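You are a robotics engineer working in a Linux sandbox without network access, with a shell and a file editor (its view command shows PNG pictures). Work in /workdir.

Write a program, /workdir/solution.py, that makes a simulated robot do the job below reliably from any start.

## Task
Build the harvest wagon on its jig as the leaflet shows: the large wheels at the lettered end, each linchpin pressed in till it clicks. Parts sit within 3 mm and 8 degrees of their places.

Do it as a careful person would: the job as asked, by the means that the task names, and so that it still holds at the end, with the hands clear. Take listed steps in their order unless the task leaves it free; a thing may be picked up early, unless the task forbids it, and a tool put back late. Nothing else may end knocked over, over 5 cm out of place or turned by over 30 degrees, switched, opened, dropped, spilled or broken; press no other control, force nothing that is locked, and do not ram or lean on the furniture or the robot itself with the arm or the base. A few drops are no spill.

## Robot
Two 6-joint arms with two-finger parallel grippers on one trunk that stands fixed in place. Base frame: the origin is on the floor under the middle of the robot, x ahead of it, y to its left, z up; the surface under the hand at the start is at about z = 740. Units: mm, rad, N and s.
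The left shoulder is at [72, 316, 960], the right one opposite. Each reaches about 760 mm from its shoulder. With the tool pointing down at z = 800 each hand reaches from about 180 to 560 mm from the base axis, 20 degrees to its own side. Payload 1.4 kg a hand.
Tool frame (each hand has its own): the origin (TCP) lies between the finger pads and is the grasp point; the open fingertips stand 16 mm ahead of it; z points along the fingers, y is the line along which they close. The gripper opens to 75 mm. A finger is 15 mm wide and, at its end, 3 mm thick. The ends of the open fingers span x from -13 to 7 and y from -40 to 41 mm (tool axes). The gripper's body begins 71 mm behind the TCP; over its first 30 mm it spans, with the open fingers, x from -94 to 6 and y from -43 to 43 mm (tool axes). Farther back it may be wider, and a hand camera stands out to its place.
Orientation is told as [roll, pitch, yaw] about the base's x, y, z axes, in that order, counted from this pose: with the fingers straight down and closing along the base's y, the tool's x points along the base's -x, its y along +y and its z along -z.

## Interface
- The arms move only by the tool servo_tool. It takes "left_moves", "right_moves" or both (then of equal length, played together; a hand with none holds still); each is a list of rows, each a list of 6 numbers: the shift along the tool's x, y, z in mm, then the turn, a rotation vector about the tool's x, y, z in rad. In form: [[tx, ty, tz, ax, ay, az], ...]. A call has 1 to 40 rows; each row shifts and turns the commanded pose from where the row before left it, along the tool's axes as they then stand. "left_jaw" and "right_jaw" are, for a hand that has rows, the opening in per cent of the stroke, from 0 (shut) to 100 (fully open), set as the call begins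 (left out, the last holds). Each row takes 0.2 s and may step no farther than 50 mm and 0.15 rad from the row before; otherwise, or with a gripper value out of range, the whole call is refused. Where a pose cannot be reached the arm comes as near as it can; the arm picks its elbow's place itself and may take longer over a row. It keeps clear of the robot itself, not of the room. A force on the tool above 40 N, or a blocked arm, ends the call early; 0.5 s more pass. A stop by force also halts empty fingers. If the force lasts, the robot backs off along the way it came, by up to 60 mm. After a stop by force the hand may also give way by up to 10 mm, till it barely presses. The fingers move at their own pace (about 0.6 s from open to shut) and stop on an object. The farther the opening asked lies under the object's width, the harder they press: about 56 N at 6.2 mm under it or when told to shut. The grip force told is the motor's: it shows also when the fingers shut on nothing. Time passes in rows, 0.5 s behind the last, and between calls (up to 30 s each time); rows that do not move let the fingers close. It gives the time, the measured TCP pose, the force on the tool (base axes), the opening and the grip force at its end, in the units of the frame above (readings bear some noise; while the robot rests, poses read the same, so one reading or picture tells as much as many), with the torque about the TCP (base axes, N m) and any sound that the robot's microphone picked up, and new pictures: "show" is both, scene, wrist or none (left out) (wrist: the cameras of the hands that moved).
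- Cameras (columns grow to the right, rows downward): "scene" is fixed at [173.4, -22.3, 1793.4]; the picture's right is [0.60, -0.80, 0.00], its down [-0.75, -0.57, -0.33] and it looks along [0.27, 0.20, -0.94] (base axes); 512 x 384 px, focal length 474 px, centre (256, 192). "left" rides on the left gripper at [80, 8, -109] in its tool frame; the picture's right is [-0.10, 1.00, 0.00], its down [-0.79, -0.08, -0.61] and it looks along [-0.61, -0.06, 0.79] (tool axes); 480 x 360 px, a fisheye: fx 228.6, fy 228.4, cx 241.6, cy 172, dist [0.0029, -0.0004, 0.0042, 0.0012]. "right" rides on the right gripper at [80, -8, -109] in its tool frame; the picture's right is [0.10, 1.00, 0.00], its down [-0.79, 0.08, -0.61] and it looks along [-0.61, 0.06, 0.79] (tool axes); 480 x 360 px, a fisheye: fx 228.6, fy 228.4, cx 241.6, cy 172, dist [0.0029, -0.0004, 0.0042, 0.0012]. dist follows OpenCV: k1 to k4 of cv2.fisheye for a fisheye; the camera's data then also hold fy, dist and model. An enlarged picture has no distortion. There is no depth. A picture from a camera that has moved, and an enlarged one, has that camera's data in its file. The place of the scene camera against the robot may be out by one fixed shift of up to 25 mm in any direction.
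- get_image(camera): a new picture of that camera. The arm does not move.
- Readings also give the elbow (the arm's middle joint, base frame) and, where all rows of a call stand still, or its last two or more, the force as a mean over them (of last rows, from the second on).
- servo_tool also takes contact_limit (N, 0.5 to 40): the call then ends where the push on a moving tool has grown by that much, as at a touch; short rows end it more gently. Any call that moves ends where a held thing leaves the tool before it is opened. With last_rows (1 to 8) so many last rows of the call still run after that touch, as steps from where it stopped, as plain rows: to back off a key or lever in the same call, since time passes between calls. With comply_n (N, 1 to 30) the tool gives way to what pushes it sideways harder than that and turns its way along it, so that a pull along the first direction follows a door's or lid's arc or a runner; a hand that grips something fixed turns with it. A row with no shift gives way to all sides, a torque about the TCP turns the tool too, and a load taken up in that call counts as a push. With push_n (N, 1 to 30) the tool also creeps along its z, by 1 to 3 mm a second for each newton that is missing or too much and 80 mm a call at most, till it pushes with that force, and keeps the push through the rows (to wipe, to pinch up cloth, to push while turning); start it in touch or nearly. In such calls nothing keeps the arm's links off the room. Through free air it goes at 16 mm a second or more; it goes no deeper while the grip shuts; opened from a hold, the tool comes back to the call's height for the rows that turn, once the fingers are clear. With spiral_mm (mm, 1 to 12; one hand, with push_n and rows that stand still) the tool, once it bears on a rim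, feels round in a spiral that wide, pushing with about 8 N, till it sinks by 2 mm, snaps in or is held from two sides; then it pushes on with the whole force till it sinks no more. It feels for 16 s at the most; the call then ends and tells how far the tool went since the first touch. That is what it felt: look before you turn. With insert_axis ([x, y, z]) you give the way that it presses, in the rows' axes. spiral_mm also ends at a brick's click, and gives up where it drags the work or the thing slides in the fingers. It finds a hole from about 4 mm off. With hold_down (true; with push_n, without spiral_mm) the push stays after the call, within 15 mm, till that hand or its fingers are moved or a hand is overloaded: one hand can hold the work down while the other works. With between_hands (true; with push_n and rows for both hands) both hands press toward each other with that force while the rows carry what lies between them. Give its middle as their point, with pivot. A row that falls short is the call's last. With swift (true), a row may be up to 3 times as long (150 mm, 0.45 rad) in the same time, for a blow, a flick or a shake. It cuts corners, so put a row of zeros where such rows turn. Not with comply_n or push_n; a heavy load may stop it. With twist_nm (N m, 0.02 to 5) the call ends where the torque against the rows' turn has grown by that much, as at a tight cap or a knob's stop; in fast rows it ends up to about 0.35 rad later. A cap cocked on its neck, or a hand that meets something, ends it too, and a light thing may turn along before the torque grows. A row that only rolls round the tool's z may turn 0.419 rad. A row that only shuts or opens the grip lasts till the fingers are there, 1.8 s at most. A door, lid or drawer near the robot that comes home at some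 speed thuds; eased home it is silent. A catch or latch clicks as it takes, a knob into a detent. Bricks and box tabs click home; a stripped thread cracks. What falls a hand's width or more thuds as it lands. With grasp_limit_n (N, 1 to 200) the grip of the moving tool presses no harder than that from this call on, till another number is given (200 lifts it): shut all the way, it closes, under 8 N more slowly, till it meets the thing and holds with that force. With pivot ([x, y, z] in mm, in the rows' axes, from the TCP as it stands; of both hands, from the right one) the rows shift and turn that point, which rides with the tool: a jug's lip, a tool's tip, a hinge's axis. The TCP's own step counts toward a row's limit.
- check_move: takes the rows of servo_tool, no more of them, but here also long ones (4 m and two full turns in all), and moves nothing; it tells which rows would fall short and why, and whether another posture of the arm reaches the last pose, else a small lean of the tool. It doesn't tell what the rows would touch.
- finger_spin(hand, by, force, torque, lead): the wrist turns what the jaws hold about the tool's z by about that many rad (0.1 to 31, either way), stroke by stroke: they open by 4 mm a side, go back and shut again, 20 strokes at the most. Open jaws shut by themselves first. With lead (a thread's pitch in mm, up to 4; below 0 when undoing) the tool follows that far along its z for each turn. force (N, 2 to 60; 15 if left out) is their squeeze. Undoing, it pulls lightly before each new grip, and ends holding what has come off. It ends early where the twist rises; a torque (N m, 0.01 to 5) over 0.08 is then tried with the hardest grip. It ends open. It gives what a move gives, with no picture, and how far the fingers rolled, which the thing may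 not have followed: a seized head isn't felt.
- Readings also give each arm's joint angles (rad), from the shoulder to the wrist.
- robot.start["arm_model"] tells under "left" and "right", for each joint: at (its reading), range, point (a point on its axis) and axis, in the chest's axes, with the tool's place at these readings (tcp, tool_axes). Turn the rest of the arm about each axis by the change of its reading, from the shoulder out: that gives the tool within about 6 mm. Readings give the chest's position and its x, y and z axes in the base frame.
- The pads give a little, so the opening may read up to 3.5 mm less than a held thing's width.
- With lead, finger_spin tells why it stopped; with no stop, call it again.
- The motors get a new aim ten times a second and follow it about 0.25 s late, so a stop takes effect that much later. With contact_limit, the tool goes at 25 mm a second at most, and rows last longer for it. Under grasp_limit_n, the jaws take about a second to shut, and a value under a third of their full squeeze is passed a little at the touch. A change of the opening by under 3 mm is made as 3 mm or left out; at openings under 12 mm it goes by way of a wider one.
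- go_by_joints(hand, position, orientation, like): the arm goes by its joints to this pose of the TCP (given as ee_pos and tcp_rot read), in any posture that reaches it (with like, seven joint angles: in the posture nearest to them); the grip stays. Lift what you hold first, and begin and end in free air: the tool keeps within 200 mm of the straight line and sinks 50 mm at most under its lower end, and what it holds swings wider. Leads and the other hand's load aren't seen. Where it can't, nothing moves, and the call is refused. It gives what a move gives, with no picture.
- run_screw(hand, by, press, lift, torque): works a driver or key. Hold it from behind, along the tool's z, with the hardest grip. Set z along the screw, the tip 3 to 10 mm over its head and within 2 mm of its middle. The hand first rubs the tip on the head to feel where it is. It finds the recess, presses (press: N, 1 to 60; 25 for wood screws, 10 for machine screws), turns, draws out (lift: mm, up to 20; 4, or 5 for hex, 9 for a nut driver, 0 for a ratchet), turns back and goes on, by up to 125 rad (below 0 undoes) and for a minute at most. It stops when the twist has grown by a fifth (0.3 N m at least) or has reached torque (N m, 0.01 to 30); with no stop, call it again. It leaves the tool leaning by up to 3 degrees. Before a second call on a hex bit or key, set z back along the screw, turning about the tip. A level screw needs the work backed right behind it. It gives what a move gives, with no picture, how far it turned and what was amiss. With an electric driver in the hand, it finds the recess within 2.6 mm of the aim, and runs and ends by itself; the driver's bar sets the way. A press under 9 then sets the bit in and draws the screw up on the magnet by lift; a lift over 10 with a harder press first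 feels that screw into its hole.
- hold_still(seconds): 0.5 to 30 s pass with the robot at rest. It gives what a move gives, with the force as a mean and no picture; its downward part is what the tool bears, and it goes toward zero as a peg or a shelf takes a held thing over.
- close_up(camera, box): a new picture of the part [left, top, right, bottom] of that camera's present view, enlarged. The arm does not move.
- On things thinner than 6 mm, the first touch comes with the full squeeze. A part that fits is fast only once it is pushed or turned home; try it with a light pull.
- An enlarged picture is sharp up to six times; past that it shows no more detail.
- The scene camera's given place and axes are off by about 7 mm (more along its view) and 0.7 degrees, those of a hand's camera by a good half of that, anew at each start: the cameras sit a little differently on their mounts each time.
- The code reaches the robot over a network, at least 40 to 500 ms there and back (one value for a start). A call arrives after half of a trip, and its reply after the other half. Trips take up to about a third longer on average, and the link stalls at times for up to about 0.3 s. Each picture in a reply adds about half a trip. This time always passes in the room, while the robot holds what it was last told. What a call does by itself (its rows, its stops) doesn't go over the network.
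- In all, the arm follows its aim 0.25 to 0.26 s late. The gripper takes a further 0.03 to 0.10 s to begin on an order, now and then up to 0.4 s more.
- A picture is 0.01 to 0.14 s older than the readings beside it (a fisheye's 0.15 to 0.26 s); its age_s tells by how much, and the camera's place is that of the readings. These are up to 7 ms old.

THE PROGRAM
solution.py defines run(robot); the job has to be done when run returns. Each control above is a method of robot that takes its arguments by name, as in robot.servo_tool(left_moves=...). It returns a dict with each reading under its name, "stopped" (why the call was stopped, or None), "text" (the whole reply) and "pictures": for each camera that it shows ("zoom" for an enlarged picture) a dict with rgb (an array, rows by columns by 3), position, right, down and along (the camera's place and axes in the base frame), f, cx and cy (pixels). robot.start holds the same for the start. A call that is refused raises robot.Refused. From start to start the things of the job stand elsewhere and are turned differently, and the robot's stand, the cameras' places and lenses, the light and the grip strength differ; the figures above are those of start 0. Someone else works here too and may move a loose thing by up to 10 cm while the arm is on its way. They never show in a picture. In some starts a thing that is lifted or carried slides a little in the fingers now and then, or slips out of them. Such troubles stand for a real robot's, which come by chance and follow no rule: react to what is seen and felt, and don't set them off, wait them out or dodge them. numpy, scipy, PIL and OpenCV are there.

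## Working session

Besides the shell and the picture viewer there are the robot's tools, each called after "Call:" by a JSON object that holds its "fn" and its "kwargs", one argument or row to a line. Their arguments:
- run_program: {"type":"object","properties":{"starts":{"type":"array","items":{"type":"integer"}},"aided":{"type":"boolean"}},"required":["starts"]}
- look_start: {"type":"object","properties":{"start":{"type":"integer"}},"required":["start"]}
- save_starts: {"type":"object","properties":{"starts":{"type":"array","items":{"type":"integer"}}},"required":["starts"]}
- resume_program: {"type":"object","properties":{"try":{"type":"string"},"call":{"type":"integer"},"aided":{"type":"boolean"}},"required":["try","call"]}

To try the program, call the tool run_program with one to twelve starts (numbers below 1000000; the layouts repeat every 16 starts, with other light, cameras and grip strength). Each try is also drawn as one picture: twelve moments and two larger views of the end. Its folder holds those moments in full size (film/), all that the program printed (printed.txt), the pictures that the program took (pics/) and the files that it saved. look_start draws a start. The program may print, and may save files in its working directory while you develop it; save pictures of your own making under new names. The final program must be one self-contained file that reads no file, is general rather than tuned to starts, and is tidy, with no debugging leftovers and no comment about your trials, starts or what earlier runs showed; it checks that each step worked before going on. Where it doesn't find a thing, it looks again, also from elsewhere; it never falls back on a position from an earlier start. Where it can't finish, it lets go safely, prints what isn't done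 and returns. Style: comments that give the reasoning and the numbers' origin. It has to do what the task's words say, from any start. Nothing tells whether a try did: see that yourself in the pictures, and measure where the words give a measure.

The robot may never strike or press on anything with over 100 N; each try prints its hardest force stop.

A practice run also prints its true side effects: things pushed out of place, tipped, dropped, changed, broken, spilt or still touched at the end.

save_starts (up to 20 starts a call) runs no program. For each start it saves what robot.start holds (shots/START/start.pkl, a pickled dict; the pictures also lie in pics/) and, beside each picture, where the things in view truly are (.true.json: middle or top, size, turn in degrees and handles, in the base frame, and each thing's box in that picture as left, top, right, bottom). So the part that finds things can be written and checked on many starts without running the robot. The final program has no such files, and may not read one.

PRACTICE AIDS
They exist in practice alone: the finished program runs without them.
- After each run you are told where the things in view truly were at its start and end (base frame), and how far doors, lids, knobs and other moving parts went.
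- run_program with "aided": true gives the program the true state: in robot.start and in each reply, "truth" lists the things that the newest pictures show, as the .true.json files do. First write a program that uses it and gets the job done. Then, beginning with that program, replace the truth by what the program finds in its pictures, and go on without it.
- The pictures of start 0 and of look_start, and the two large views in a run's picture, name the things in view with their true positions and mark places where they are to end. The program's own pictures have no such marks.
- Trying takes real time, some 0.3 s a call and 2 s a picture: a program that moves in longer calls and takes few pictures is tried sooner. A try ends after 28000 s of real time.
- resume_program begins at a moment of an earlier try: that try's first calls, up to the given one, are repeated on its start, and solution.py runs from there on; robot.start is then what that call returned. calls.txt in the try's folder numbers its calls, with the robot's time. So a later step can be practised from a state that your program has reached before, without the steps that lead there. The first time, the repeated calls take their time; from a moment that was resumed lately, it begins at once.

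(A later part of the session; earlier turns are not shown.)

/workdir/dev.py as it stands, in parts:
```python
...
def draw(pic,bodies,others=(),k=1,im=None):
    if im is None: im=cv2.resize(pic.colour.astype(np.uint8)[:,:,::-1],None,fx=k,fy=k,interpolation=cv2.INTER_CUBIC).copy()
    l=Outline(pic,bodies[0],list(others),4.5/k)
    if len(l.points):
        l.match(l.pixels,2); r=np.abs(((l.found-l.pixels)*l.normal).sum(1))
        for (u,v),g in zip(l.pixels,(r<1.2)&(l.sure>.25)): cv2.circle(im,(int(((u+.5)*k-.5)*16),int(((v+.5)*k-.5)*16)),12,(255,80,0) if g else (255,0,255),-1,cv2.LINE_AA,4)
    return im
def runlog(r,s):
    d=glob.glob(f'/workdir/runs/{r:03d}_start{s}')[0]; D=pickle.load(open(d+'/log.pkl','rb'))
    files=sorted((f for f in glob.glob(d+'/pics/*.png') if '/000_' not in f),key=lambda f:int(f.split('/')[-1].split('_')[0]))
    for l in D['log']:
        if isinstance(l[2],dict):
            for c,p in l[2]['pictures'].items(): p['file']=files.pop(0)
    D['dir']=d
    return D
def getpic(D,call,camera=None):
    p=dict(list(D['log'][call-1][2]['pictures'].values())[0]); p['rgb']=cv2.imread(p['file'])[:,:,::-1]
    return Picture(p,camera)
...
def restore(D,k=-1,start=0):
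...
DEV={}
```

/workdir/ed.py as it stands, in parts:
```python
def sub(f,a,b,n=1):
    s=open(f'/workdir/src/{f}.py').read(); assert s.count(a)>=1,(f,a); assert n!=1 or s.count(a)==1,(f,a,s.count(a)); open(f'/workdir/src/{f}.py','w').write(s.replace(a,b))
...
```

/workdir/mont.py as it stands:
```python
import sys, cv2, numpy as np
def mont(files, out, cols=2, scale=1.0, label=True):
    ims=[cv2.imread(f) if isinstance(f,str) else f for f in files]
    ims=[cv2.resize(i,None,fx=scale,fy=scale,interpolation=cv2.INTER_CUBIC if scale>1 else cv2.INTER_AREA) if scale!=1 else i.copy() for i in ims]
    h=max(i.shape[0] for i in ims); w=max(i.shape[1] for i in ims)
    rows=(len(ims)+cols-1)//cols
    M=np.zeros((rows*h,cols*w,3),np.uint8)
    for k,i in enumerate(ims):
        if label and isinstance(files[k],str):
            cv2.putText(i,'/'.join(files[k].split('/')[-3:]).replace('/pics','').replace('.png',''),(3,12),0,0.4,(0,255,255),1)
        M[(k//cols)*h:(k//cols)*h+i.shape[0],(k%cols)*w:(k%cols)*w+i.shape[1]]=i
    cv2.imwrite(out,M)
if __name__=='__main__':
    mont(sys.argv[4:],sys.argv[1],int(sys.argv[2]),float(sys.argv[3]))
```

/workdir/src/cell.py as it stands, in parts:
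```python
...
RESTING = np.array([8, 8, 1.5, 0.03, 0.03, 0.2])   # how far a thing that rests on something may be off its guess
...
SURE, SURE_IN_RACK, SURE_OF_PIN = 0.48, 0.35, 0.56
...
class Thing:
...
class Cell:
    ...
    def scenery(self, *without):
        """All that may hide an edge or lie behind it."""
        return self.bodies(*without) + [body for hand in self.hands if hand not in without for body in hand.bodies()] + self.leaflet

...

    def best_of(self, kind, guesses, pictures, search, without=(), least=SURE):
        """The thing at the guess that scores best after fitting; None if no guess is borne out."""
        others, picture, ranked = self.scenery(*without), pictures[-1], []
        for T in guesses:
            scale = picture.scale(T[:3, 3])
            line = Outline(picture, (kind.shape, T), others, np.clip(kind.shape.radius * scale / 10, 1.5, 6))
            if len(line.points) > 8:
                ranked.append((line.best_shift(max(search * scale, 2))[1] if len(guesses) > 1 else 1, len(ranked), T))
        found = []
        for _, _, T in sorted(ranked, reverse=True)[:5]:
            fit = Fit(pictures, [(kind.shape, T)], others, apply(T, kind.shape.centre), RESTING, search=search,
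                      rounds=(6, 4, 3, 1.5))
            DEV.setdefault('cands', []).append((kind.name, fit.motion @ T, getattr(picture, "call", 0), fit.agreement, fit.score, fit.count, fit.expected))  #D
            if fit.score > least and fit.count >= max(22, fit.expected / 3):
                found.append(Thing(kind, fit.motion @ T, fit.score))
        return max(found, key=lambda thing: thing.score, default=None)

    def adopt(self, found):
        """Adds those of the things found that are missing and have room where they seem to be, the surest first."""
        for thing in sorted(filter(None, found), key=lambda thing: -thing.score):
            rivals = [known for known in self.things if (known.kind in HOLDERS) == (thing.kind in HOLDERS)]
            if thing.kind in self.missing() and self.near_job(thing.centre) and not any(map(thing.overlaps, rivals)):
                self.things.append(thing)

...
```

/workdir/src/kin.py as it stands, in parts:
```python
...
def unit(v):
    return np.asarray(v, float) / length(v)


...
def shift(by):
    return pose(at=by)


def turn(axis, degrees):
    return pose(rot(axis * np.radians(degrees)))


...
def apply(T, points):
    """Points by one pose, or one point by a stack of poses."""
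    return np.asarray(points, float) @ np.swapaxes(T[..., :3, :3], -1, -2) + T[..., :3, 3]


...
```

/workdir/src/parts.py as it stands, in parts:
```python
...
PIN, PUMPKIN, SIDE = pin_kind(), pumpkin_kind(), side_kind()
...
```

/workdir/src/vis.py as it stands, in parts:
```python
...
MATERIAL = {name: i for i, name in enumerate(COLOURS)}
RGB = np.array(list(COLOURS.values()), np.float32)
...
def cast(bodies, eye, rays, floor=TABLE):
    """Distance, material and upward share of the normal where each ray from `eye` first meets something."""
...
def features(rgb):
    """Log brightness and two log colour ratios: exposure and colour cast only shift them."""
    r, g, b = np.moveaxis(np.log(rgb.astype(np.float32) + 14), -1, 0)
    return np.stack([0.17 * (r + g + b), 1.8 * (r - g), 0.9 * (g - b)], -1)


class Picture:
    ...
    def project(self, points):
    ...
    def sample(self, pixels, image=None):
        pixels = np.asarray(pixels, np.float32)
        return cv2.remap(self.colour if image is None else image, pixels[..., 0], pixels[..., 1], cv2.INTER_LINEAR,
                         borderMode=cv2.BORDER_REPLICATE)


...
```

View /workdir/v/a.png

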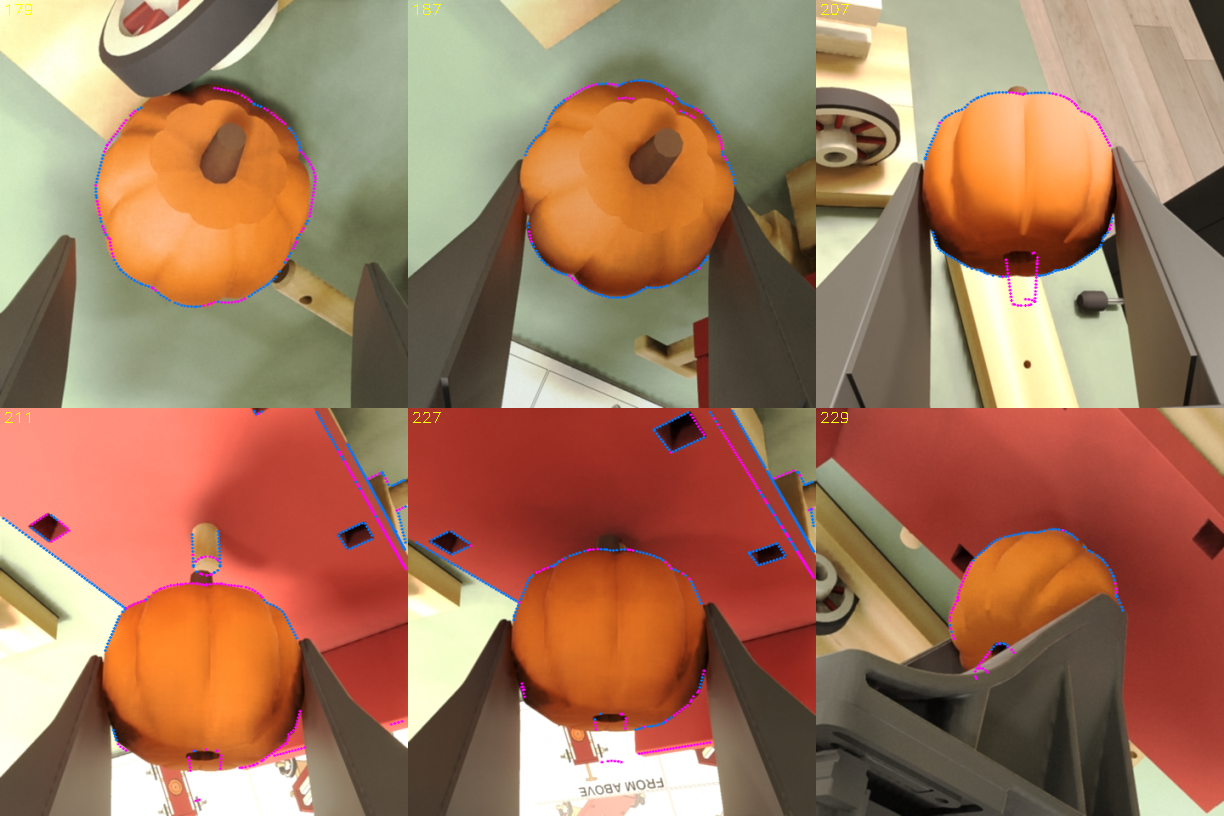

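```bash
cd /workdir; cat src/vis.py; cat dev.py | head -80
```

```text
# ------------------------------------------------------------------------------------------------ solid models

# The materials' colours in white light, as the cameras show them. No edge is sought beside 'unknown'.
COLOURS = dict(table=(150, 170, 145), red=(195, 62, 58), wood=(232, 195, 142), black=(56, 54, 58),
               white=(232, 226, 210), steel=(185, 185, 182), orange=(235, 125, 30), stem=(70, 42, 30),
               socket=(60, 16, 15), bore=(85, 55, 28), unknown=(150, 170, 145))
MATERIAL = {name: i for i, name in enumerate(COLOURS)}
RGB = np.array(list(COLOURS.values()), np.float32)
FAR = 30.0  # gaps wider than this are all the same to the planner


class Solid:
    """A convex lump: its planes serve for hiding and for distances, its edges for matching."""

    def __init__(self, points, material='unknown', weight=1.0):
        hull = ConvexHull(points)
        eq = hull.equations
        self.material, self.weight = MATERIAL[material], weight * (material != 'unknown')
        self.planes = eq[np.unique(np.round(eq, 4), axis=0, return_index=True)[1]]
        self.triangles, self.corners = hull.points[hull.simplices], hull.points[hull.vertices]
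        self.centre = self.corners.mean(0)
        self.radius = np.linalg.norm(self.corners - self.centre, axis=1).max()
        face, k = np.nonzero(hull.neighbors > np.arange(len(eq))[:, None])
        n1, n2 = eq[face, :3], eq[hull.neighbors[face, k], :3]
        bend = (n1 * n2).sum(1)
        real = bend < 0.99999
        self.a, self.b = (hull.points[hull.simplices[face, (k + i) % 3]][real] for i in (1, 2))
        self.n1, self.n2, self.crease = n1[real], n2[real], bend[real] < 0.8

    def skin(self, spacing):
        """Points all over the surface, about `spacing` apart, the corners among them."""
        points = [self.corners]
        for a, b, c in self.triangles:
            n = int(max(length(b - a), length(c - a), length(c - b)) / spacing * 1.5) + 1
            i, j = np.triu_indices(n + 1)
            points.append(a + np.outer(i, b - a) / n + np.outer(n - j, c - a) / n)
        points = np.vstack(points)
        return points[np.unique(np.round(points / spacing), axis=0, return_index=True)[1]]


class Shape(list):
    """Solids that move as one, with a ball round them all. A body is a (shape, pose) pair."""

    def __init__(self, solids):
        super().__init__(solids)
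        corners = np.vstack([s.corners for s in solids])
        self.centre = (corners.min(0) + corners.max(0)) / 2
        self.radius = np.linalg.norm(corners - self.centre, axis=1).max()


def box(x, y, z, *look):
    return Solid(list(itertools.product(x, y, z)), *look)


def lathe(profile, *look, place=np.eye(4), sides=32):
    """A turned shape about z from (height, radius) pairs; the polygon straddles the circle."""
    t = (np.arange(sides) + 0.5) * 2 * np.pi / sides
    ring = np.c_[np.cos(t), np.sin(t), 0 * t] * 2 / (1 + np.cos(np.pi / sides))
    return Solid(apply(place, np.vstack([ring * r + Z * h for h, r in profile])), *look)


def gap(balls, bodies):
    """The least distance between balls (rows of x, y, z, radius) and bodies; below zero they overlap."""
    least = FAR
    for shape, T in bodies:
        offset = balls[:, :3] - apply(T, shape.centre)
        near = balls[np.einsum('ij,ij->i', offset, offset) < (shape.radius + max(least, 0) + balls[:, 3]) ** 2]
        if not len(near):
            continue
        points = apply(inv(T), near[:, :3])
        for solid in shape:
            offset = points - solid.centre
            i = np.einsum('ij,ij->i', offset, offset) < (solid.radius + max(least, 0) + near[:, 3]) ** 2
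            if i.any():
                outside = (points[i] @ solid.planes[:, :3].T + solid.planes[:, 3]).max(1)
                least = min(least, (outside - near[i, 3]).min())
    return least


def carried(T, balls):
    return np.c_[apply(T, balls[:, :3]), balls[:, 3]]


def cast(bodies, eye, rays, floor=TABLE):
    """Distance, material and upward share of the normal where each ray from `eye` first meets something."""
    depth = np.where(rays[:, 2] < -1e-3, (floor - eye[2]) / np.minimum(rays[:, 2], -1e-3), 1e5)
    material, up = np.zeros(len(rays), int), np.ones(len(rays))

    def grazing(ball, origin, directions):
        v = ball.centre - origin
        return np.nonzero(v @ v - np.maximum(directions @ v, 0) ** 2 < ball.radius ** 2)[0]

    for shape, T in bodies:
        origin, directions = apply(inv(T), eye), rays @ T[:3, :3]
        if not len(grazing(shape, origin, directions)):
            continue
        for s in shape:
            near = grazing(s, origin, directions)
            if not len(near):
                continue
            slope = directions[near] @ s.planes[:, :3].T
            t = -(s.planes[:, :3] @ origin + s.planes[:, 3]) / np.where(np.abs(slope) < 1e-9, 1e-9, slope)
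            entries = np.where(slope < 0, t, -1e9)
            face, entry = entries.argmax(1), entries.max(1)
            hit = (entry < np.where(slope < 0, 1e9, t).min(1)) & (entry > 0) & (entry < depth[near])
            i = near[hit]
            depth[i], material[i], up[i] = entry[hit], s.material, s.planes[face[hit], :3] @ T[2, :3]
    return depth, material, up


# ---------------------------------------------------------------------------------- fitting models to pictures

def features(rgb):
    """Log brightness and two log colour ratios: exposure and colour cast only shift them."""
    r, g, b = np.moveaxis(np.log(rgb.astype(np.float32) + 14), -1, 0)
    return np.stack([0.17 * (r + g + b), 1.8 * (r - g), 0.9 * (g - b)], -1)


class Picture:
    """One picture with its lens. `told` is the camera's pose as given, `camera` the one believed."""

    def __init__(self, data, camera=None):
        self.colour = np.ascontiguousarray(data['rgb'], np.float32)
        self.size = np.array(self.colour.shape[1::-1])
        self.f = np.array([data['f'], data.get('fy', data['f'])])
        self.c = np.array([data['cx'], data['cy']]) - 0.5   # array indices count from the first pixel's middle
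        self.fisheye = data.get('model') == 'fisheye'
        if self.fisheye:
            self.angle = np.linspace(0, 2.0, 400)
            self.bent = self.angle * np.polyval(np.r_[data['dist'][::-1], 1], self.angle ** 2)
        axes = Rotation.from_matrix(np.array([data['right'], data['down'], data['along']]).T).as_matrix()
        self.told = pose(axes, data['position'])
        self.camera = self.told if camera is None else camera

    def project(self, points):
        p = (np.atleast_2d(points) - self.camera[:3, 3]) @ self.camera[:3, :3]
        if self.fisheye:
            r = np.hypot(p[:, 0], p[:, 1]) + 1e-9
            scale = np.interp(np.arctan2(r, p[:, 2]), self.angle, self.bent) / r
        else:
            scale = 1 / np.maximum(p[:, 2], 1.0)
        return self.c + self.f * p[:, :2] * scale[:, None]

    def rays(self, pixels):
        m = (np.atleast_2d(pixels) - self.c) / self.f
        r = np.hypot(m[:, 0], m[:, 1]) + 1e-9
        t = np.interp(r, self.bent, self.angle) if self.fisheye else np.arctan(r)
        return np.c_[m * (np.sin(t) / r)[:, None], np.cos(t)] @ self.camera[:3, :3].T

    def scale(self, point):
        """Pixels for a millimetre at that point."""
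        return self.f[0] / length(point - self.camera[:3, 3])

    def inside(self, pixels, margin=3):
        ok = ((pixels >= margin) & (pixels < self.size - margin)).all(-1)
        if self.fisheye:  # the lens's circle of light fades out at about one focal length from the middle
            ok &= np.linalg.norm(pixels - self.c, axis=-1) < self.f[0]
        return ok

    def sample(self, pixels, image=None):
        pixels = np.asarray(pixels, np.float32)
        return cv2.remap(self.colour if image is None else image, pixels[..., 0], pixels[..., 1], cv2.INTER_LINEAR,
                         borderMode=cv2.BORDER_REPLICATE)


def likeness(found, expected):
    """0 to 1: how well a colour step in a picture agrees with the expected one, in kind and in size."""
    dot = np.maximum((found * expected).sum(-1), 0)
    size = (expected ** 2).sum(-1)
    return np.tanh(2.2 * dot / size) * dot ** 2 / (size * (found ** 2).sum(-1) + 1e-6)


class Outline:
    """Points on the visible edges of a body, each with the colour step to expect there."""

    def __init__(self, picture, body, others, spacing):
        self.picture = picture
        eye, (shape, T) = picture.camera[:3, 3], body
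        origin = apply(inv(T), eye)
        A, B, weight = [], [], []
        for s in shape:
            if s.weight:
                front1, front2 = (((origin - s.a) * n).sum(1) > 0 for n in (s.n1, s.n2))
                use = (front1 != front2) | (front1 & s.crease)
                A.append(apply(T, s.a[use]))
                B.append(apply(T, s.b[use]))
                weight.append(np.full(use.sum(), s.weight))
        A, B, weight = np.vstack(A), np.vstack(B), np.concatenate(weight)
        spans = np.minimum(np.linalg.norm(picture.project(A) - picture.project(B), axis=1), 2000)
        ends = np.cumsum(spans)
        at = np.arange(spacing / 2, spans.sum() - 1e-6, spacing)
        edge = np.searchsorted(ends, at)
        P = B[edge] + (A - B)[edge] * ((ends[edge] - at) / spans[edge])[:, None]
        uv = picture.project(P)
        ok = picture.inside(uv) & ((P - eye) @ picture.camera[:3, 2] > 10)
        edge, P, uv = edge[ok], P[ok], uv[ok]
        tangent = picture.project(P + 1e-3 * (B - A)[edge]) - uv
        normal = tangent[:, ::-1] * (1, -1) / (np.linalg.norm(tangent, axis=1)[:, None] + 1e-12)
        probes = picture.rays(np.vstack([uv + k * normal for k in (0, -1.2, 1.2, -2.5, 2.5)]))
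        depth, material, up = (v.reshape(5, -1) for v in cast([body] + others, eye, probes))
        # The light comes from above, so upright faces are the darker ones.
        shaded = RGB[material[1:3]] * (0.7 + 0.3 * np.maximum(up[1:3], -0.3))[..., None]
        step = np.diff(features(shaded), axis=0)[0]
        size, distance = np.linalg.norm(step, axis=1), np.linalg.norm(P - eye, axis=1)
        ok = (depth[0] > distance - 0.4) & (size > 0.12) & (material != MATERIAL['unknown']).all(0)
        # An edge right beside another one can't be told from it.
        ok &= (depth[1:].min(0) > distance - 25) & (material[1] == material[3]) & (material[2] == material[4])
        self.points, self.pixels, self.normal, self.step = P[ok], uv[ok], normal[ok], step[ok]
        self.weight = (weight[edge] * np.where(material[1] == material[2], 0.3, 1) * np.minimum(size / 0.4, 1))[ok]

    def best_shift(self, reach):
        """The shift of the whole outline, within `reach` pixels, that agrees best; and how well it does."""
        grain = max(1.0, reach / 12)
        image = self.picture.colour if grain < 1.5 else cv2.GaussianBlur(self.picture.colour, (0, 0), 0.6 * grain)
        k = np.arange(-int(reach / grain), int(reach / grain) + 1) * grain
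        shifts = np.stack(np.meshgrid(k, k), -1).reshape(-1, 2)
        i = np.arange(0, len(self.pixels), len(self.pixels) // 150 + 1)
        at, across = self.pixels[i, None] + shifts, self.normal[i, None] * (0.8 + 0.7 * grain)
        found = features(self.picture.sample(at + across, image)) - features(self.picture.sample(at - across, image))
        score = self.weight[i] @ (likeness(found, self.step[i, None]) * self.picture.inside(at))
        best = np.argmax(score * (1 - 0.1 * (shifts ** 2).sum(1) / reach ** 2))
        return shifts[best], score[best] / self.weight[i].sum()

    def match(self, pixels, reach):
        """Seeks each point's edge along its normal: where it lies (`found`) and how `sure` that is."""
        s = np.arange(-reach - 3, reach + 3.1, 0.5)
        line = pixels[:, None] + s[:, None] * self.normal[:, None]
        along = self.normal[:, None, ::-1] * (1, -1)
        rgb = sum(self.picture.sample(line + k * along) for k in (-1.2, 0, 1.2)) / 3
        F = features(rgb)
        mid = np.arange(6, len(s) - 6)
        like = likeness(F[:, mid + 3] - F[:, mid - 3], self.step[:, None])
        sharp = np.maximum(((F[:, mid + 1] - F[:, mid - 1]) * self.step[:, None]).sum(-1), 0)
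        sharp /= sharp.max(1, initial=1e-6)[:, None]
        best = np.argmax(like * (0.6 + 0.4 * sharp) * (1 - 0.35 * (s[mid] / (reach + 0.5)) ** 2), 1)
        rows = np.arange(len(pixels))
        # Ratios lean toward the darker side, so the edge itself is placed by the plain colours.
        window = rgb[rows[:, None], mid[best][:, None] + np.arange(-6, 7)]
        slope = ((window[:, 2:] - window[:, :-2]) * (window[:, 10] - window[:, 2])[:, None]).sum(-1)
        slope = np.maximum(slope[:, 1:-1] - 0.4 * np.maximum(slope[:, 2:9].max(1), 0)[:, None], 0) + 1e-9
        place = s[mid[best]] + 0.5 * (slope @ np.arange(-4, 5)) / slope.sum(1)
        self.found = pixels + place[:, None] * self.normal
        self.sure = like[rows, best] * self.picture.inside(pixels)


class Fit:
    """Shifts and turns bodies as one, about `centre`, till their edges lie on those in the pictures.

    spread: how far off they may be, three shifts and three turns along `axes`, or an earlier fit's covariance.
    search: how far to look for them (mm).
    Gives `motion` and its `covariance`; of the `expected` outline points, the `count` and the share (`agreement`)
    that were found; and a `score`, which is that share weighted by how well the colours match.
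    """

    def __init__(self, pictures, bodies, others, centre, spread, axes=np.eye(3), search=0.0, rounds=(5, 3, 1.5)):
        self.motion, self.agreement, self.score, self.count, self.expected = np.eye(4), 0.0, 0.0, 0, 0
        basis = np.linalg.cholesky(spread) if np.ndim(spread) == 2 else np.kron(np.eye(2), axes) * spread
        self.covariance = basis @ basis.T
        radius = max(shape.radius for shape, _ in bodies)
        x = np.zeros(6)
        for n, reach in enumerate(rounds):
            now = [(shape, self.motion @ T) for shape, T in bodies]
            lines = [Outline(p, body, now[:i] + now[i + 1:] + others, np.clip(radius * p.scale(centre) / 12, 1.5, 4))
                     for p in pictures for i, body in enumerate(now)]
            self.lines = lines = [line for line in lines if len(line.points) >= 5]
            if not lines:
                return
            for line in lines:
                far = search * line.picture.scale(centre) if n == 0 else 0
                line.match(line.pixels + (line.best_shift(far)[0] if far > 2 else 0), reach)
                line.home = apply(inv(self.motion), line.points)
                line.unit = max(1.0, 0.28 * line.picture.scale(centre))   # the models are good to about 0.3 mm

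            def misses(x):
                M = motion(basis @ x, centre)
                return np.concatenate([((line.picture.project(apply(M, line.home)) - line.found) * line.normal).sum(1)
                                       / line.unit for line in lines])

            weight, sure = (np.concatenate([getattr(line, k) for line in lines]) for k in ('weight', 'sure'))
            r = misses(x)
            for soft in (max(4 * reach, np.abs(r).mean() * 2), reach, 0.5 * reach, max(0.25 * reach, 0.5)):
                J = np.array([misses(x + d) - r for d in 1e-3 * np.eye(6)]).T * 1e3
                # Neighbouring points err alike, so each counts as if it were good to 1.5 px only.
                w = weight * sure * (sure > 0.15) / (1 + (r / soft) ** 2) ** 2 / 1.5 ** 2
                normal = J.T @ (J * w[:, None]) + np.eye(6)
                x -= np.linalg.solve(normal, J.T @ (w * r) + x)
                r = misses(x)
            self.motion = motion(basis @ x, centre)
        good = (np.abs(r) < 1.2) & (sure > 0.25)
        self.agreement, self.count, self.expected = weight @ good / weight.sum(), int(good.sum()), len(good)
        self.score = weight @ (good * sure) / weight.sum()
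        self.covariance = basis @ np.linalg.inv(normal) @ basis.T
import pickle,glob,sys,time,json,os
from mont import mont
for f in os.environ.get('MODS','kin vis parts hand cell plan job').split():
    if os.path.exists(f'/workdir/src/{f}.py'): exec(compile(open(f'/workdir/src/{f}.py').read(),f'/workdir/src/{f}.py','exec'))
np.set_printoptions(precision=2,suppress=True,linewidth=170)
def rundir(n): return glob.glob(f'/workdir/runs/{n:03d}_*')[0]
def load(n):
    d=rundir(n); L=pickle.load(open(d+'/log.pkl','rb'))
    return L
def shot(n): return pickle.load(open(f'/workdir/shots/{n}/start.pkl','rb'))
def draw(pic,bodies,others=(),k=1,im=None):
    if im is None: im=cv2.resize(pic.colour.astype(np.uint8)[:,:,::-1],None,fx=k,fy=k,interpolation=cv2.INTER_CUBIC).copy()
    l=Outline(pic,bodies[0],list(others),4.5/k)
    if len(l.points):
        l.match(l.pixels,2); r=np.abs(((l.found-l.pixels)*l.normal).sum(1))
        for (u,v),g in zip(l.pixels,(r<1.2)&(l.sure>.25)): cv2.circle(im,(int(((u+.5)*k-.5)*16),int(((v+.5)*k-.5)*16)),12,(255,80,0) if g else (255,0,255),-1,cv2.LINE_AA,4)
    return im
def runlog(r,s):
    d=glob.glob(f'/workdir/runs/{r:03d}_start{s}')[0]; D=pickle.load(open(d+'/log.pkl','rb'))
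    files=sorted((f for f in glob.glob(d+'/pics/*.png') if '/000_' not in f),key=lambda f:int(f.split('/')[-1].split('_')[0]))
    for l in D['log']:
        if isinstance(l[2],dict):
            for c,p in l[2]['pictures'].items(): p['file']=files.pop(0)
    D['dir']=d
    return D
def getpic(D,call,camera=None):
    p=dict(list(D['log'][call-1][2]['pictures'].values())[0]); p['rgb']=cv2.imread(p['file'])[:,:,::-1]
    return Picture(p,camera)
class FakeRobot:
    Refused=RuntimeError
    def __init__(s,n): s.start=shot(n%16)
def restore(D,k=-1,start=0):
    S=D['snaps'][k][1] if isinstance(k,int) else [s for t,s in D['snaps'] if t==k][0]
    c=Job(FakeRobot(start)); c.wagon,c.base=S['wagon'],S['base']; c.scene=Eye(c.robot,'scene',S['scene'])
    c.leaflet=[(Shape([Solid(p)]),np.eye(4)) for p in S['leaflet']]; K={k.name:k for k in NEEDED}
    for name,P,m in S['things']: t=Thing(K[name],P); t.mounted=m; c.things.append(t)
    for h,d in zip(c.hands,S['hands']):
        for a in ('errors','seat','trim','q','aim','lead','opening','grip'): setattr(h,a,d[a])
        if d['held'] is not None:
            h.held=c.things[d['held']]; G=h.held.kind.grasps
            h.grasp=G[d['grasp']] if 'grasp' in d else min(G,key=lambda g:min(np.abs(A@g.tool-inv(h.grip)).sum() for A in h.held.kind.alike))
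            h.point=apply(inv(h.grip)@inv(h.grasp.tool),h.grasp.point); h.nominal=inv(h.grip)
    return c
def say(*a): print(*a)
DEV={}
```

```bash
cd /workdir; export OMP_NUM_THREADS=1; cat > t46.py <<'E'
from dev import *
D=runlog(38,121)
print(D.keys())
for c in D['cands']:
    if c[0]=='pumpkin' and c[2]>0:
        T=c[1]; print(c[2], apply(T,26*Z), 'axis',T[:3,2], np.round(c[3:5],2), c[5:])
E
python3 t46.py | awk '{k=$1; n[k]++; if (n[k]<=2) print}' | cut -c1-130 | head -90; cat ov.py
```

```text
dict_keys(['log', 'marks', 'snaps', 'cams', 'cands', 'dir'])
7 [ 610.91 -169.83  766.73] axis [0.02 0.   1.  ] [0.81 0.63] (124, 158)
7 [ 610.87 -169.86  766.73] axis [0.02 0.   1.  ] [0.85 0.66] (134, 163)
72 [533.81 -61.22 765.63] axis [-0.39 -0.92  0.01] [0.58 0.48] (40, 69)
72 [533.98 -61.56 765.54] axis [-0.42 -0.91  0.01] [0.65 0.53] (45, 69)
91 [545.84 -54.84 766.27] axis [ 0.68  0.73 -0.  ] [0.32 0.27] (47, 149)
91 [545.65 -54.2  766.24] axis [0.6 0.8 0. ] [0.32 0.27] (48, 148)
94 [514.11  71.6  766.25] axis [-0.71 -0.71  0.  ] [0.53 0.21] (19, 36)
94 [517.35  76.47 766.21] axis [ 0.98  0.18 -0.  ] [0.61 0.22] (20, 33)
95 [548.77 -61.31 764.89] axis [0.93 0.37 0.  ] [0.56 0.42] (23, 41)
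95 [548.66 -61.38 764.92] axis [ 0.93  0.36 -0.  ] [0.56 0.4 ] (22, 39)
99 [503.84  36.03 766.02] axis [-0.92 -0.39  0.  ] [0.52 0.29] (15, 29)
99 [508.25  42.43 766.32] axis [0.32 0.95 0.  ] [0.48 0.29] (19, 40)
100 [535.33 -57.91 765.09] axis [-0.9  -0.43  0.  ] [0.41 0.3 ] (74, 185)
100 [534.52 -57.46 765.47] axis [-0.95 -0.32  0.  ] [0.42 0.3 ] (78, 188)
107 [545.88 -55.93 766.51] axis [ 0.93  0.37 -0.01] [0.64 0.46] (56, 87)
107 [544.78 -56.11 767.1 ] axis [ 0.87  0.5  -0.  ] [0.62 0.45] (52, 84)
111 [545.47 -52.59 765.38] axis [0.79 0.61 0.  ] [0.23 0.16] (17, 75)
111 [547.07 -53.92 765.6 ] axis [ 0.97  0.24 -0.  ] [0.19 0.15] (12, 64)
115 [468.58  39.21 766.08] axis [ 0. -0.  1.] [0.31 0.15] (5, 16)
115 [471.77  35.48 766.1 ] axis [ 0. -1.  0.] [0. 0.] (0, 27)
116 [544.48 -55.94 767.  ] axis [ 0.81  0.59 -0.01] [0.47 0.35] (68, 146)
116 [541.12 -53.72 767.46] axis [ 0.18  0.98 -0.01] [0.39 0.29] (57, 147)
123 [545.1  -58.88 766.48] axis [ 0.92  0.4  -0.01] [0.48 0.3 ] (49, 103)
123 [545.17 -58.8  766.42] axis [ 0.91  0.42 -0.01] [0.44 0.28] (46, 104)
130 [540.68 -53.6  765.23] axis [-0.04  1.    0.01] [0.31 0.23] (38, 121)
130 [539.33 -55.74 766.37] axis [-0.38  0.92 -0.01] [0.26 0.18] (31, 120)
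141 [512.6   77.27 766.31] axis [-0. -0.  1.] [0.52 0.17] (13, 25)
141 [509.37  76.92 766.2 ] axis [-0. -0.  1.] [0.27 0.1 ] (6, 22)
142 [535.5  -61.89 765.59] axis [-0.41 -0.91  0.  ] [0.65 0.49] (46, 71)
142 [535.6  -62.07 765.55] axis [-0.43 -0.9   0.01] [0.69 0.52] (48, 70)
160 [545.89 -54.82 766.26] axis [0.68 0.73 0.  ] [0.31 0.27] (48, 154)
160 [545.58 -54.22 766.26] axis [0.6 0.8 0. ] [0.31 0.27] (47, 150)
163 [524.12  78.22 766.12] axis [0.71 0.71 0.  ] [0.66 0.27] (31, 47)
163 [515.39  70.17 766.09] axis [-0.7  -0.72  0.  ] [0.78 0.31] (38, 49)
164 [547.83 -68.53 765.33] axis [ 0.98 -0.2   0.  ] [0.5  0.36] (14, 28)
164 [546.99 -62.61 764.94] axis [0.66 0.75 0.  ] [0.53 0.38] (19, 36)
168 [533.67 -58.08 765.29] axis [-0.94 -0.33  0.  ] [0.44 0.33] (80, 184)
168 [534.77 -58.78 764.69] axis [-0.89 -0.45  0.01] [0.46 0.34] (78, 174)
175 [545.62 -55.77 766.42] axis [ 0.94  0.35 -0.01] [0.67 0.49] (59, 88)
175 [546.   -55.58 766.25] axis [ 0.95  0.31 -0.  ] [0.62 0.45] (53, 86)
747 [ 312.22 -191.17  765.89] axis [ 0.62 -0.78 -0.02] [0.59 0.43] (110, 185)
747 [ 309.82 -191.47  766.16] axis [ 0.3  -0.95 -0.02] [0.59 0.45] (112, 190)
749 [497.26  25.14 765.72] axis [-0.92 -0.4  -0.  ] [0.15 0.08] (8, 56)
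749 [495.2   28.22 765.77] axis [-0.98  0.2   0.  ] [0.16 0.08] (9, 58)
750 [ 303.24 -178.72  766.26] axis [-0.4   0.92  0.01] [0.44 0.3 ] (63, 147)
750 [ 309.1  -190.6   766.06] axis [ 0.5  -0.87 -0.  ] [0.39 0.27] (59, 153)
767 [ 304.13 -176.84  766.1 ] axis [-0.47  0.88  0.  ] [0.42 0.33] (55, 132)
767 [ 303.85 -176.91  766.07] axis [-0.51  0.86  0.  ] [0.5  0.39] (65, 130)
768 [481.14  25.04 766.21] axis [-0.98 -0.2  -0.  ] [0.15 0.09] (4, 26)
768 [473.26  28.06 766.18] axis [-0. -1. -0.] [0.23 0.08] (8, 34)
774 [483.63  33.34 766.01] axis [ 1.   -0.02 -0.  ] [0.3  0.18] (8, 27)
774 [485.23  35.6  765.99] axis [-0.  0.  1.] [0.17 0.08] (4, 24)
775 [ 303.77 -174.33  766.01] axis [-0.38  0.92  0.01] [0.35 0.26] (69, 196)
775 [ 304.26 -173.83  765.86] axis [-0.27  0.96  0.01] [0.34 0.26] (67, 197)
782 [ 302.84 -176.72  765.37] axis [-0.51  0.86  0.02] [0.4  0.33] (69, 171)
782 [ 303.09 -176.35  765.51] axis [-0.46  0.89  0.02] [0.37 0.29] (65, 178)
789 [ 304.03 -177.54  766.19] axis [-0.63  0.77  0.03] [0.8  0.55] (147, 184)
789 [ 304.06 -177.65  766.12] axis [-0.63  0.78  0.03] [0.79 0.53] (159, 201)
801 [515.13  83.66 765.65] axis [ 0.95  0.31 -0.  ] [0.26 0.11] (9, 34)
801 [514.1   76.54 765.75] axis [0. 0. 1.] [0.54 0.17] (14, 26)
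803 [ 300.81 -174.99  767.54] axis [-0.6  0.8  0. ] [0.44 0.3 ] (84, 191)
803 [ 302.35 -175.72  767.22] axis [-0.44  0.9   0.01] [0.35 0.24] (66, 188)
820 [ 303.85 -176.91  766.07] axis [-0.51  0.86  0.  ] [0.48 0.39] (63, 130)
820 [ 304.1  -176.79  766.07] axis [-0.48  0.88  0.  ] [0.4  0.32] (54, 134)
821 [468.94  32.75 766.22] axis [ 0.1  -0.99 -0.  ] [0.72 0.32] (11, 17)
821 [466.85  32.11 766.2 ] axis [-0.01 -1.   -0.  ] [0.36 0.16] (9, 27)
827 [504.12  35.78 766.16] axis [-0.92 -0.39  0.  ] [0.57 0.3 ] (16, 28)
827 [501.95  35.77 766.08] axis [-0.97 -0.22 -0.  ] [0.32 0.18] (13, 41)
828 [ 304.28 -174.08  765.94] axis [-0.38  0.93  0.  ] [0.34 0.25] (66, 197)
828 [ 304.79 -173.63  765.9 ] axis [-0.27  0.96  0.01] [0.35 0.28] (68, 192)
835 [ 303.33 -176.29  765.42] axis [-0.52  0.85  0.02] [0.39 0.32] (68, 173)
835 [ 303.38 -176.33  765.52] axis [-0.51  0.86  0.01] [0.39 0.31] (68, 176)
842 [ 304.01 -177.59  765.98] axis [-0.63  0.78  0.03] [0.78 0.54] (148, 189)
842 [ 304.12 -177.73  766.01] axis [-0.63  0.78  0.04] [0.78 0.53] (149, 192)
"""ov.py RUN START cols scale calls... : pictures with the fits' marks"""
import sys,glob,pickle,cv2,numpy as np
from mont import mont
d=glob.glob(f'runs/{int(sys.argv[1]):03d}_start{sys.argv[2]}')[0]; D=pickle.load(open(d+'/log.pkl','rb'))
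files=sorted((f for f in glob.glob(d+'/pics/*.png') if '/000_' not in f),key=lambda f:int(f.split('/')[-1].split('_')[0]))
FILES={}
for i,l in enumerate(D['log']):
    if isinstance(l[2],dict):
        for c in l[2]['pictures']: FILES.setdefault(i+1,[]).append(files.pop(0))
FILES[0]=[d+'/pics/000_scene.png']
cols,k=int(sys.argv[3]),float(sys.argv[4]); ims=[]
for a in sys.argv[5:]:
    plain=a.endswith('p'); a=a.rstrip('p')
    for n in range(int(a.split('-')[0]),int(a.split('-')[-1])+1):
        for f in FILES.get(n,[]):
            im=cv2.resize(cv2.imread(f),None,fx=k,fy=k,interpolation=cv2.INTER_CUBIC if k>=1 else cv2.INTER_AREA)
            for call,name,who,ag,P,F,N,S in ([] if plain else D['marks'] or []):
                if call==n and (who!='best_of' or ag>.55):
                    r=np.abs(((F-P)*N).sum(1))
                    for (u,v),g in zip(P,(r<1.2)&(S>.25)): cv2.circle(im,(int(((u+.5)*k-.5)*16),int(((v+.5)*k-.5)*16)),12,(255,120,0) if g else (255,0,255),-1,cv2.LINE_AA,4)
            cv2.putText(im,str(n),(3,14),0,0.5,(0,255,255),1); ims.append(im)
mont(ims,'v/a.png',cols,1); print(len(ims))
```

```bash
cd /workdir; export OMP_NUM_THREADS=1; python3 ov.py 38 121 6 0.45 72p 91p 100p 107p 116p 123p 130p 142p 747p 750p 767p 775p 782p 789p 793p 847p 7p 62p; cat devtail.py | head -70
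```

```text
18


# ================================================================= development only
import pickle, time, traceback, os, sys
np.set_printoptions(precision=2, suppress=True, linewidth=170)
DEV = dict(n=0, log=[], fits=0, t0=time.time(), clock=0, quiet=False)
DEVF = open('dev.txt', 'w') if __name__ != 'dev' else sys.stdout
def say(*a):
    print(f"[{DEV['n']} {DEV['clock']:.0f}s]", *a, file=DEVF, flush=True)
class Rec:
    def __init__(s, robot):
        s.r = robot; s.start = robot.start; s.Refused = robot.Refused
    def __getattr__(s, n):
        f = getattr(s.r, n)
        def g(**k):
            DEV['n'] += 1
            try:
                o = f(**k)
            except s.Refused as e:
                DEV['log'].append((n, k, str(e))); raise
            small = dict(o); small['pictures'] = {c: {a: b for a, b in p.items() if a != 'rgb'} for c, p in o.get('pictures', {}).items()}
            DEV['log'].append((n, k, small)); DEV['clock'] = o.get('clock', DEV['clock'])
            odd = [l for l in o.get('text', '').split('\n') if not l.startswith(('clock', 'left_', 'right_', 'chest', 'left joints', 'right joints', 'stops so far'))]
            if n == 'servo_tool' and (odd or o.get('stopped')): say('TEXT', odd, o.get('stopped'))
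            for c, p in o.get('pictures', {}).items(): p['call'] = DEV['n']
            return o
        return g
_pinit = Picture.__init__
def _pi(self, data, camera=None):
    _pinit(self, data, camera); self.call = data.get('call', 0)
Picture.__init__ = _pi
_finit = Fit.__init__
def _name(shape):
    for k, v in globals().items():
        if v is shape or (isinstance(v, Kind) and v.shape is shape): return k
    return 'TIPS'
def _fi(self, pictures, bodies, others, centre, *a, **k):
    _finit(self, pictures, bodies, others, centre, *a, **k)
    for p in pictures: DEV.setdefault('cams', {})[p.call] = p.camera
    tw = twist_of(self.motion, centre); who = sys._getframe(1).f_code.co_name
    sd = np.sqrt(np.diag(self.covariance))
    if who not in ('best_of', 'find_wagon', 'review') or DEV.get('all'):
        say(f'  fit {_name(bodies[0][0])} {who} pics {[p.call for p in pictures]} agree {self.agreement:.2f} n {self.count}/{self.expected} move', tw[:3], np.degrees(tw[3:]), 'sd', sd[:3])
    for line in getattr(self, 'lines', []):
        if hasattr(line, 'home'):
            DEV.setdefault('marks', []).append((line.picture.call, _name(bodies[0][0]), who, self.agreement,
                line.picture.project(apply(self.motion, line.home)).astype(np.float32), line.found.astype(np.float32), line.normal.astype(np.float16), line.sure.astype(np.float16)))
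Fit.__init__ = _fi
def dump(job):
    return dict(wagon=job.wagon, base=job.base, scene=job.scene and job.scene.lens.camera, leaflet=[b[0][0].corners for b in job.leaflet],
        things=[(t.kind.name, t.pose, t.mounted) for t in job.things], call=DEV['n'],
        hands=[dict(errors=h.errors, seat=h.seat, trim=h.trim, q=h.q, aim=h.aim, lead=h.lead, opening=h.opening, grip=h.grip,
                    held=job.things.index(h.held) if h.held else None, grasp=h.held.kind.grasps.index(h.grasp) if h.held else None) for h in job.hands])
def snap(job, tag):
    DEV.setdefault('snaps', []).append((tag, dump(job)))
_run = run
def dev_run(robot, main):
    job = Job(Rec(robot))
    try:
        main(job)
    except Exception:
        say(traceback.format_exc()); print('CRASH', traceback.format_exc().split('\n')[-2])
    snap(job, 'end')
    say('real', round(time.time() - DEV['t0']), 'cpu', round(time.process_time()), 'pictures', sum(len(l[2]['pictures']) for l in DEV['log'] if isinstance(l[2], dict)))
    pickle.dump({k: DEV.get(k) for k in ('log', 'marks', 'snaps', 'cams', 'cands')}, open('log.pkl', 'wb'))
```

View /workdir/v/a.png

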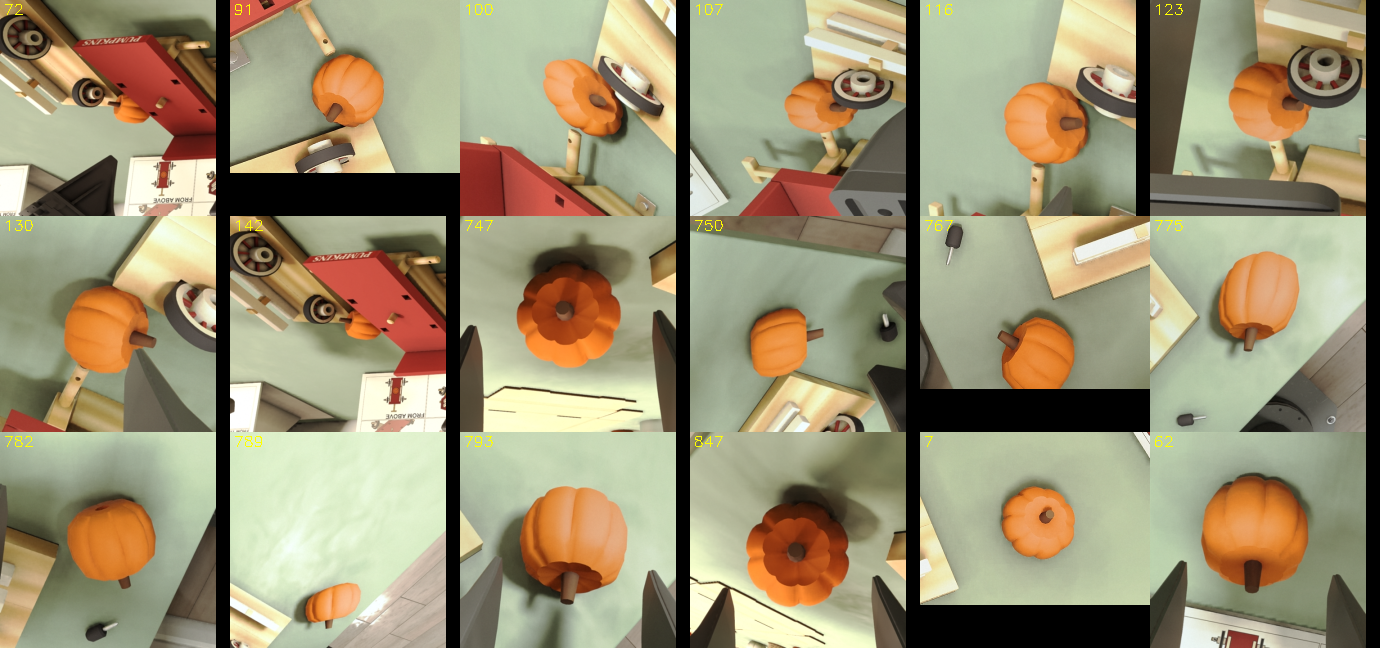

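```bash
cd /workdir; export OMP_NUM_THREADS=1; cp -r src old/v6_src 2>/dev/null; cat ed.py; cat > t47.py <<'E'
from ed import *
sub('cell','''    def best_of(self, kind, guesses, pictures, search, without=(), least=SURE):''','''    def best_of(self, kind, guesses, pictures, search, without=(), least=SURE, spread=RESTING):''')
sub('cell','''apply(T, kind.shape.centre), RESTING, search=search,''','''apply(T, kind.shape.centre), spread, search=search,''')
sub('cell','''    def adopt(self, found):''','''    def by_stem(self, pumpkin, picture):
        """A pumpkin rests at any tilt and its outline hardly tells at which. So it is turned till its stem lies on brown."""
        eye, centre, others = picture.camera[:3, 3], apply(pumpkin.pose, 20 * Z), self.scenery(pumpkin)
        brown = features(RGB[MATERIAL['stem']])

        def brownness(T):
            stem = apply(T, np.outer((41, 44, 47, 50), Z))
            seen = cast([(PUMPKIN.shape, T)] + others, eye, np.array([unit(point - eye) for point in stem]))[1] == MATERIAL['stem']
            off = (features(picture.sample(picture.project(stem)[None]))[0] - brown) * (0.6, 1, 1.5)
            return seen @ (np.exp(-(off ** 2).sum(1) / 0.4 ** 2) - 0.3)

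        poses = [shift(centre) @ turn(Z, yaw) @ turn(X, tilt) @ shift(-20 * Z)
                 for tilt in range(0, 141, 10) for yaw in np.arange(0, 360, 10 / (np.sin(np.radians(tilt)) + 0.02))]
        guesses = [T @ turn(Z, spin) for T in sorted(poses, key=brownness)[-4:] for spin in (0, 15, 30)]
        return self.best_of(PUMPKIN, guesses, [picture], 4, [pumpkin], spread=(6, 6, 1.5, 0.15, 0.15, 0.15))

    def adopt(self, found):''')
E
python3 t47.py; cat > t46.py <<'E'
from dev import *
D=runlog(38,121)
c=restore(D,-1,121); c.things=[t for t in c.things if t.kind is not PUMPKIN]
c=restore(D,1,121); print([t for t,s in D['snaps']]); c.things=[t for t in c.things if t.kind is not PUMPKIN]
for h in c.hands: h.bodies=lambda **k: []
ims=[]
for call in [7,72,91,95,100,107,111,116,123,130,142,175,747,750,767,775,782,789,803,820,828,842]:
    cs=[k for k in D['cands'] if k[0]=='pumpkin' and k[2]==call]; k=max(cs,key=lambda k:k[4])
    p=getpic(D,call,D['cams'][call]); t0=time.time()
    th=c.by_stem(Thing(PUMPKIN,k[1]),p)
    b=max(DEV['cands'][-5:],key=lambda k:k[4])
    print(call,round(k[4],2),'->',bool(th),apply(b[1],20*Z),b[1][:3,2],np.round(b[3:5],2),b[5:],round(time.time()-t0,1))
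    ims.append(cv2.resize(draw(p,[(PUMPKIN.shape,b[1])],c.scenery()),None,fx=.45,fy=.45,interpolation=cv2.INTER_AREA))
mont(ims,'v/a.png',6,1)
E
python3 t46.py
```

```text
def sub(f,a,b,n=1):
    s=open(f'/workdir/src/{f}.py').read(); assert s.count(a)>=1,(f,a); assert n!=1 or s.count(a)==1,(f,a,s.count(a)); open(f'/workdir/src/{f}.py','w').write(s.replace(a,b))
def cut(f,start,end,new):
    s=open(f'/workdir/src/{f}.py').read(); a=s.index(start); b=s.index(end,a) if end else len(s); open(f'/workdir/src/{f}.py','w').write(s[:a]+new+s[b:])
['prep', 'trouble', 'trouble', 'trouble', 'trouble', 'trouble', 'trouble', 'trouble', 8, 9, 10, 'end']
7 0.66 -> True [ 610.58 -169.9   761.19] [0.03 0.   1.  ] [0.85 0.67] (134, 163) 0.7
72 0.58 -> True [535.97 -55.52 766.39] [-0.55 -0.82  0.12] [0.92 0.74] (71, 79) 0.8
91 0.28 -> True [541.52 -59.3  767.45] [-0.82 -0.43  0.38] [0.92 0.71] (146, 158) 0.7
95 0.42 -> False [540.83 -64.45 765.18] [-0.84 -0.31  0.45] [0.53 0.35] (39, 75) 0.7
100 0.37 -> True [538.97 -56.07 767.23] [-0.81 -0.44  0.39] [0.86 0.61] (151, 175) 0.7
107 0.48 -> True [540.15 -58.79 767.75] [-0.81 -0.45  0.38] [0.86 0.62] (95, 110) 0.7
111 0.2 -> False [529.32 -43.37 780.63] [-0.16 -0.67 -0.73] [0.14 0.1 ] (11, 81) 0.8
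116 0.35 -> True [540.26 -59.06 767.31] [-0.8  -0.43  0.41] [0.89 0.65] (167, 189) 0.8
123 0.3 -> True [539.46 -61.88 767.37] [-0.8  -0.45  0.4 ] [0.88 0.58] (120, 136) 0.9
130 0.3 -> True [540.87 -59.92 765.29] [-0.82 -0.43  0.37] [0.8  0.58] (128, 160) 1.0
142 0.52 -> True [538.71 -57.66 765.43] [-0.83 -0.43  0.36] [0.94 0.68] (80, 85) 0.8
175 0.49 -> True [540.42 -57.74 767.08] [-0.82 -0.44  0.38] [0.86 0.62] (92, 107) 0.8
747 0.45 -> True [ 307.25 -183.79  767.04] [-0.51  0.8   0.3 ] [0.88 0.62] (212, 240) 0.8
750 0.3 -> True [ 306.05 -185.04  766.07] [-0.51  0.81  0.29] [1.   0.73] (147, 147) 0.7
767 0.39 -> True [ 306.79 -182.04  767.55] [-0.5   0.81  0.31] [0.95 0.77] (127, 133) 0.8
775 0.32 -> True [ 305.81 -179.35  766.05] [-0.51  0.81  0.29] [0.97 0.73] (174, 179) 0.8
782 0.33 -> True [ 305.89 -182.    766.36] [-0.51  0.81  0.3 ] [0.98 0.71] (185, 196) 0.9
789 0.55 -> True [ 307.23 -181.73  766.19] [-0.51  0.81  0.29] [1.   0.72] (245, 246) 0.7
803 0.3 -> True [ 304.65 -180.26  766.37] [-0.5   0.81  0.31] [0.97 0.66] (171, 177) 0.8
820 0.39 -> True [ 306.83 -182.    766.59] [-0.5   0.81  0.31] [0.91 0.72] (118, 130) 0.7
828 0.32 -> True [ 306.28 -179.22  766.17] [-0.51  0.81  0.3 ] [0.98 0.73] (175, 179) 0.9
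842 0.55 -> True [ 307.25 -181.85  765.72] [-0.51  0.81  0.29] [1.   0.72] (252, 252) 0.7
```

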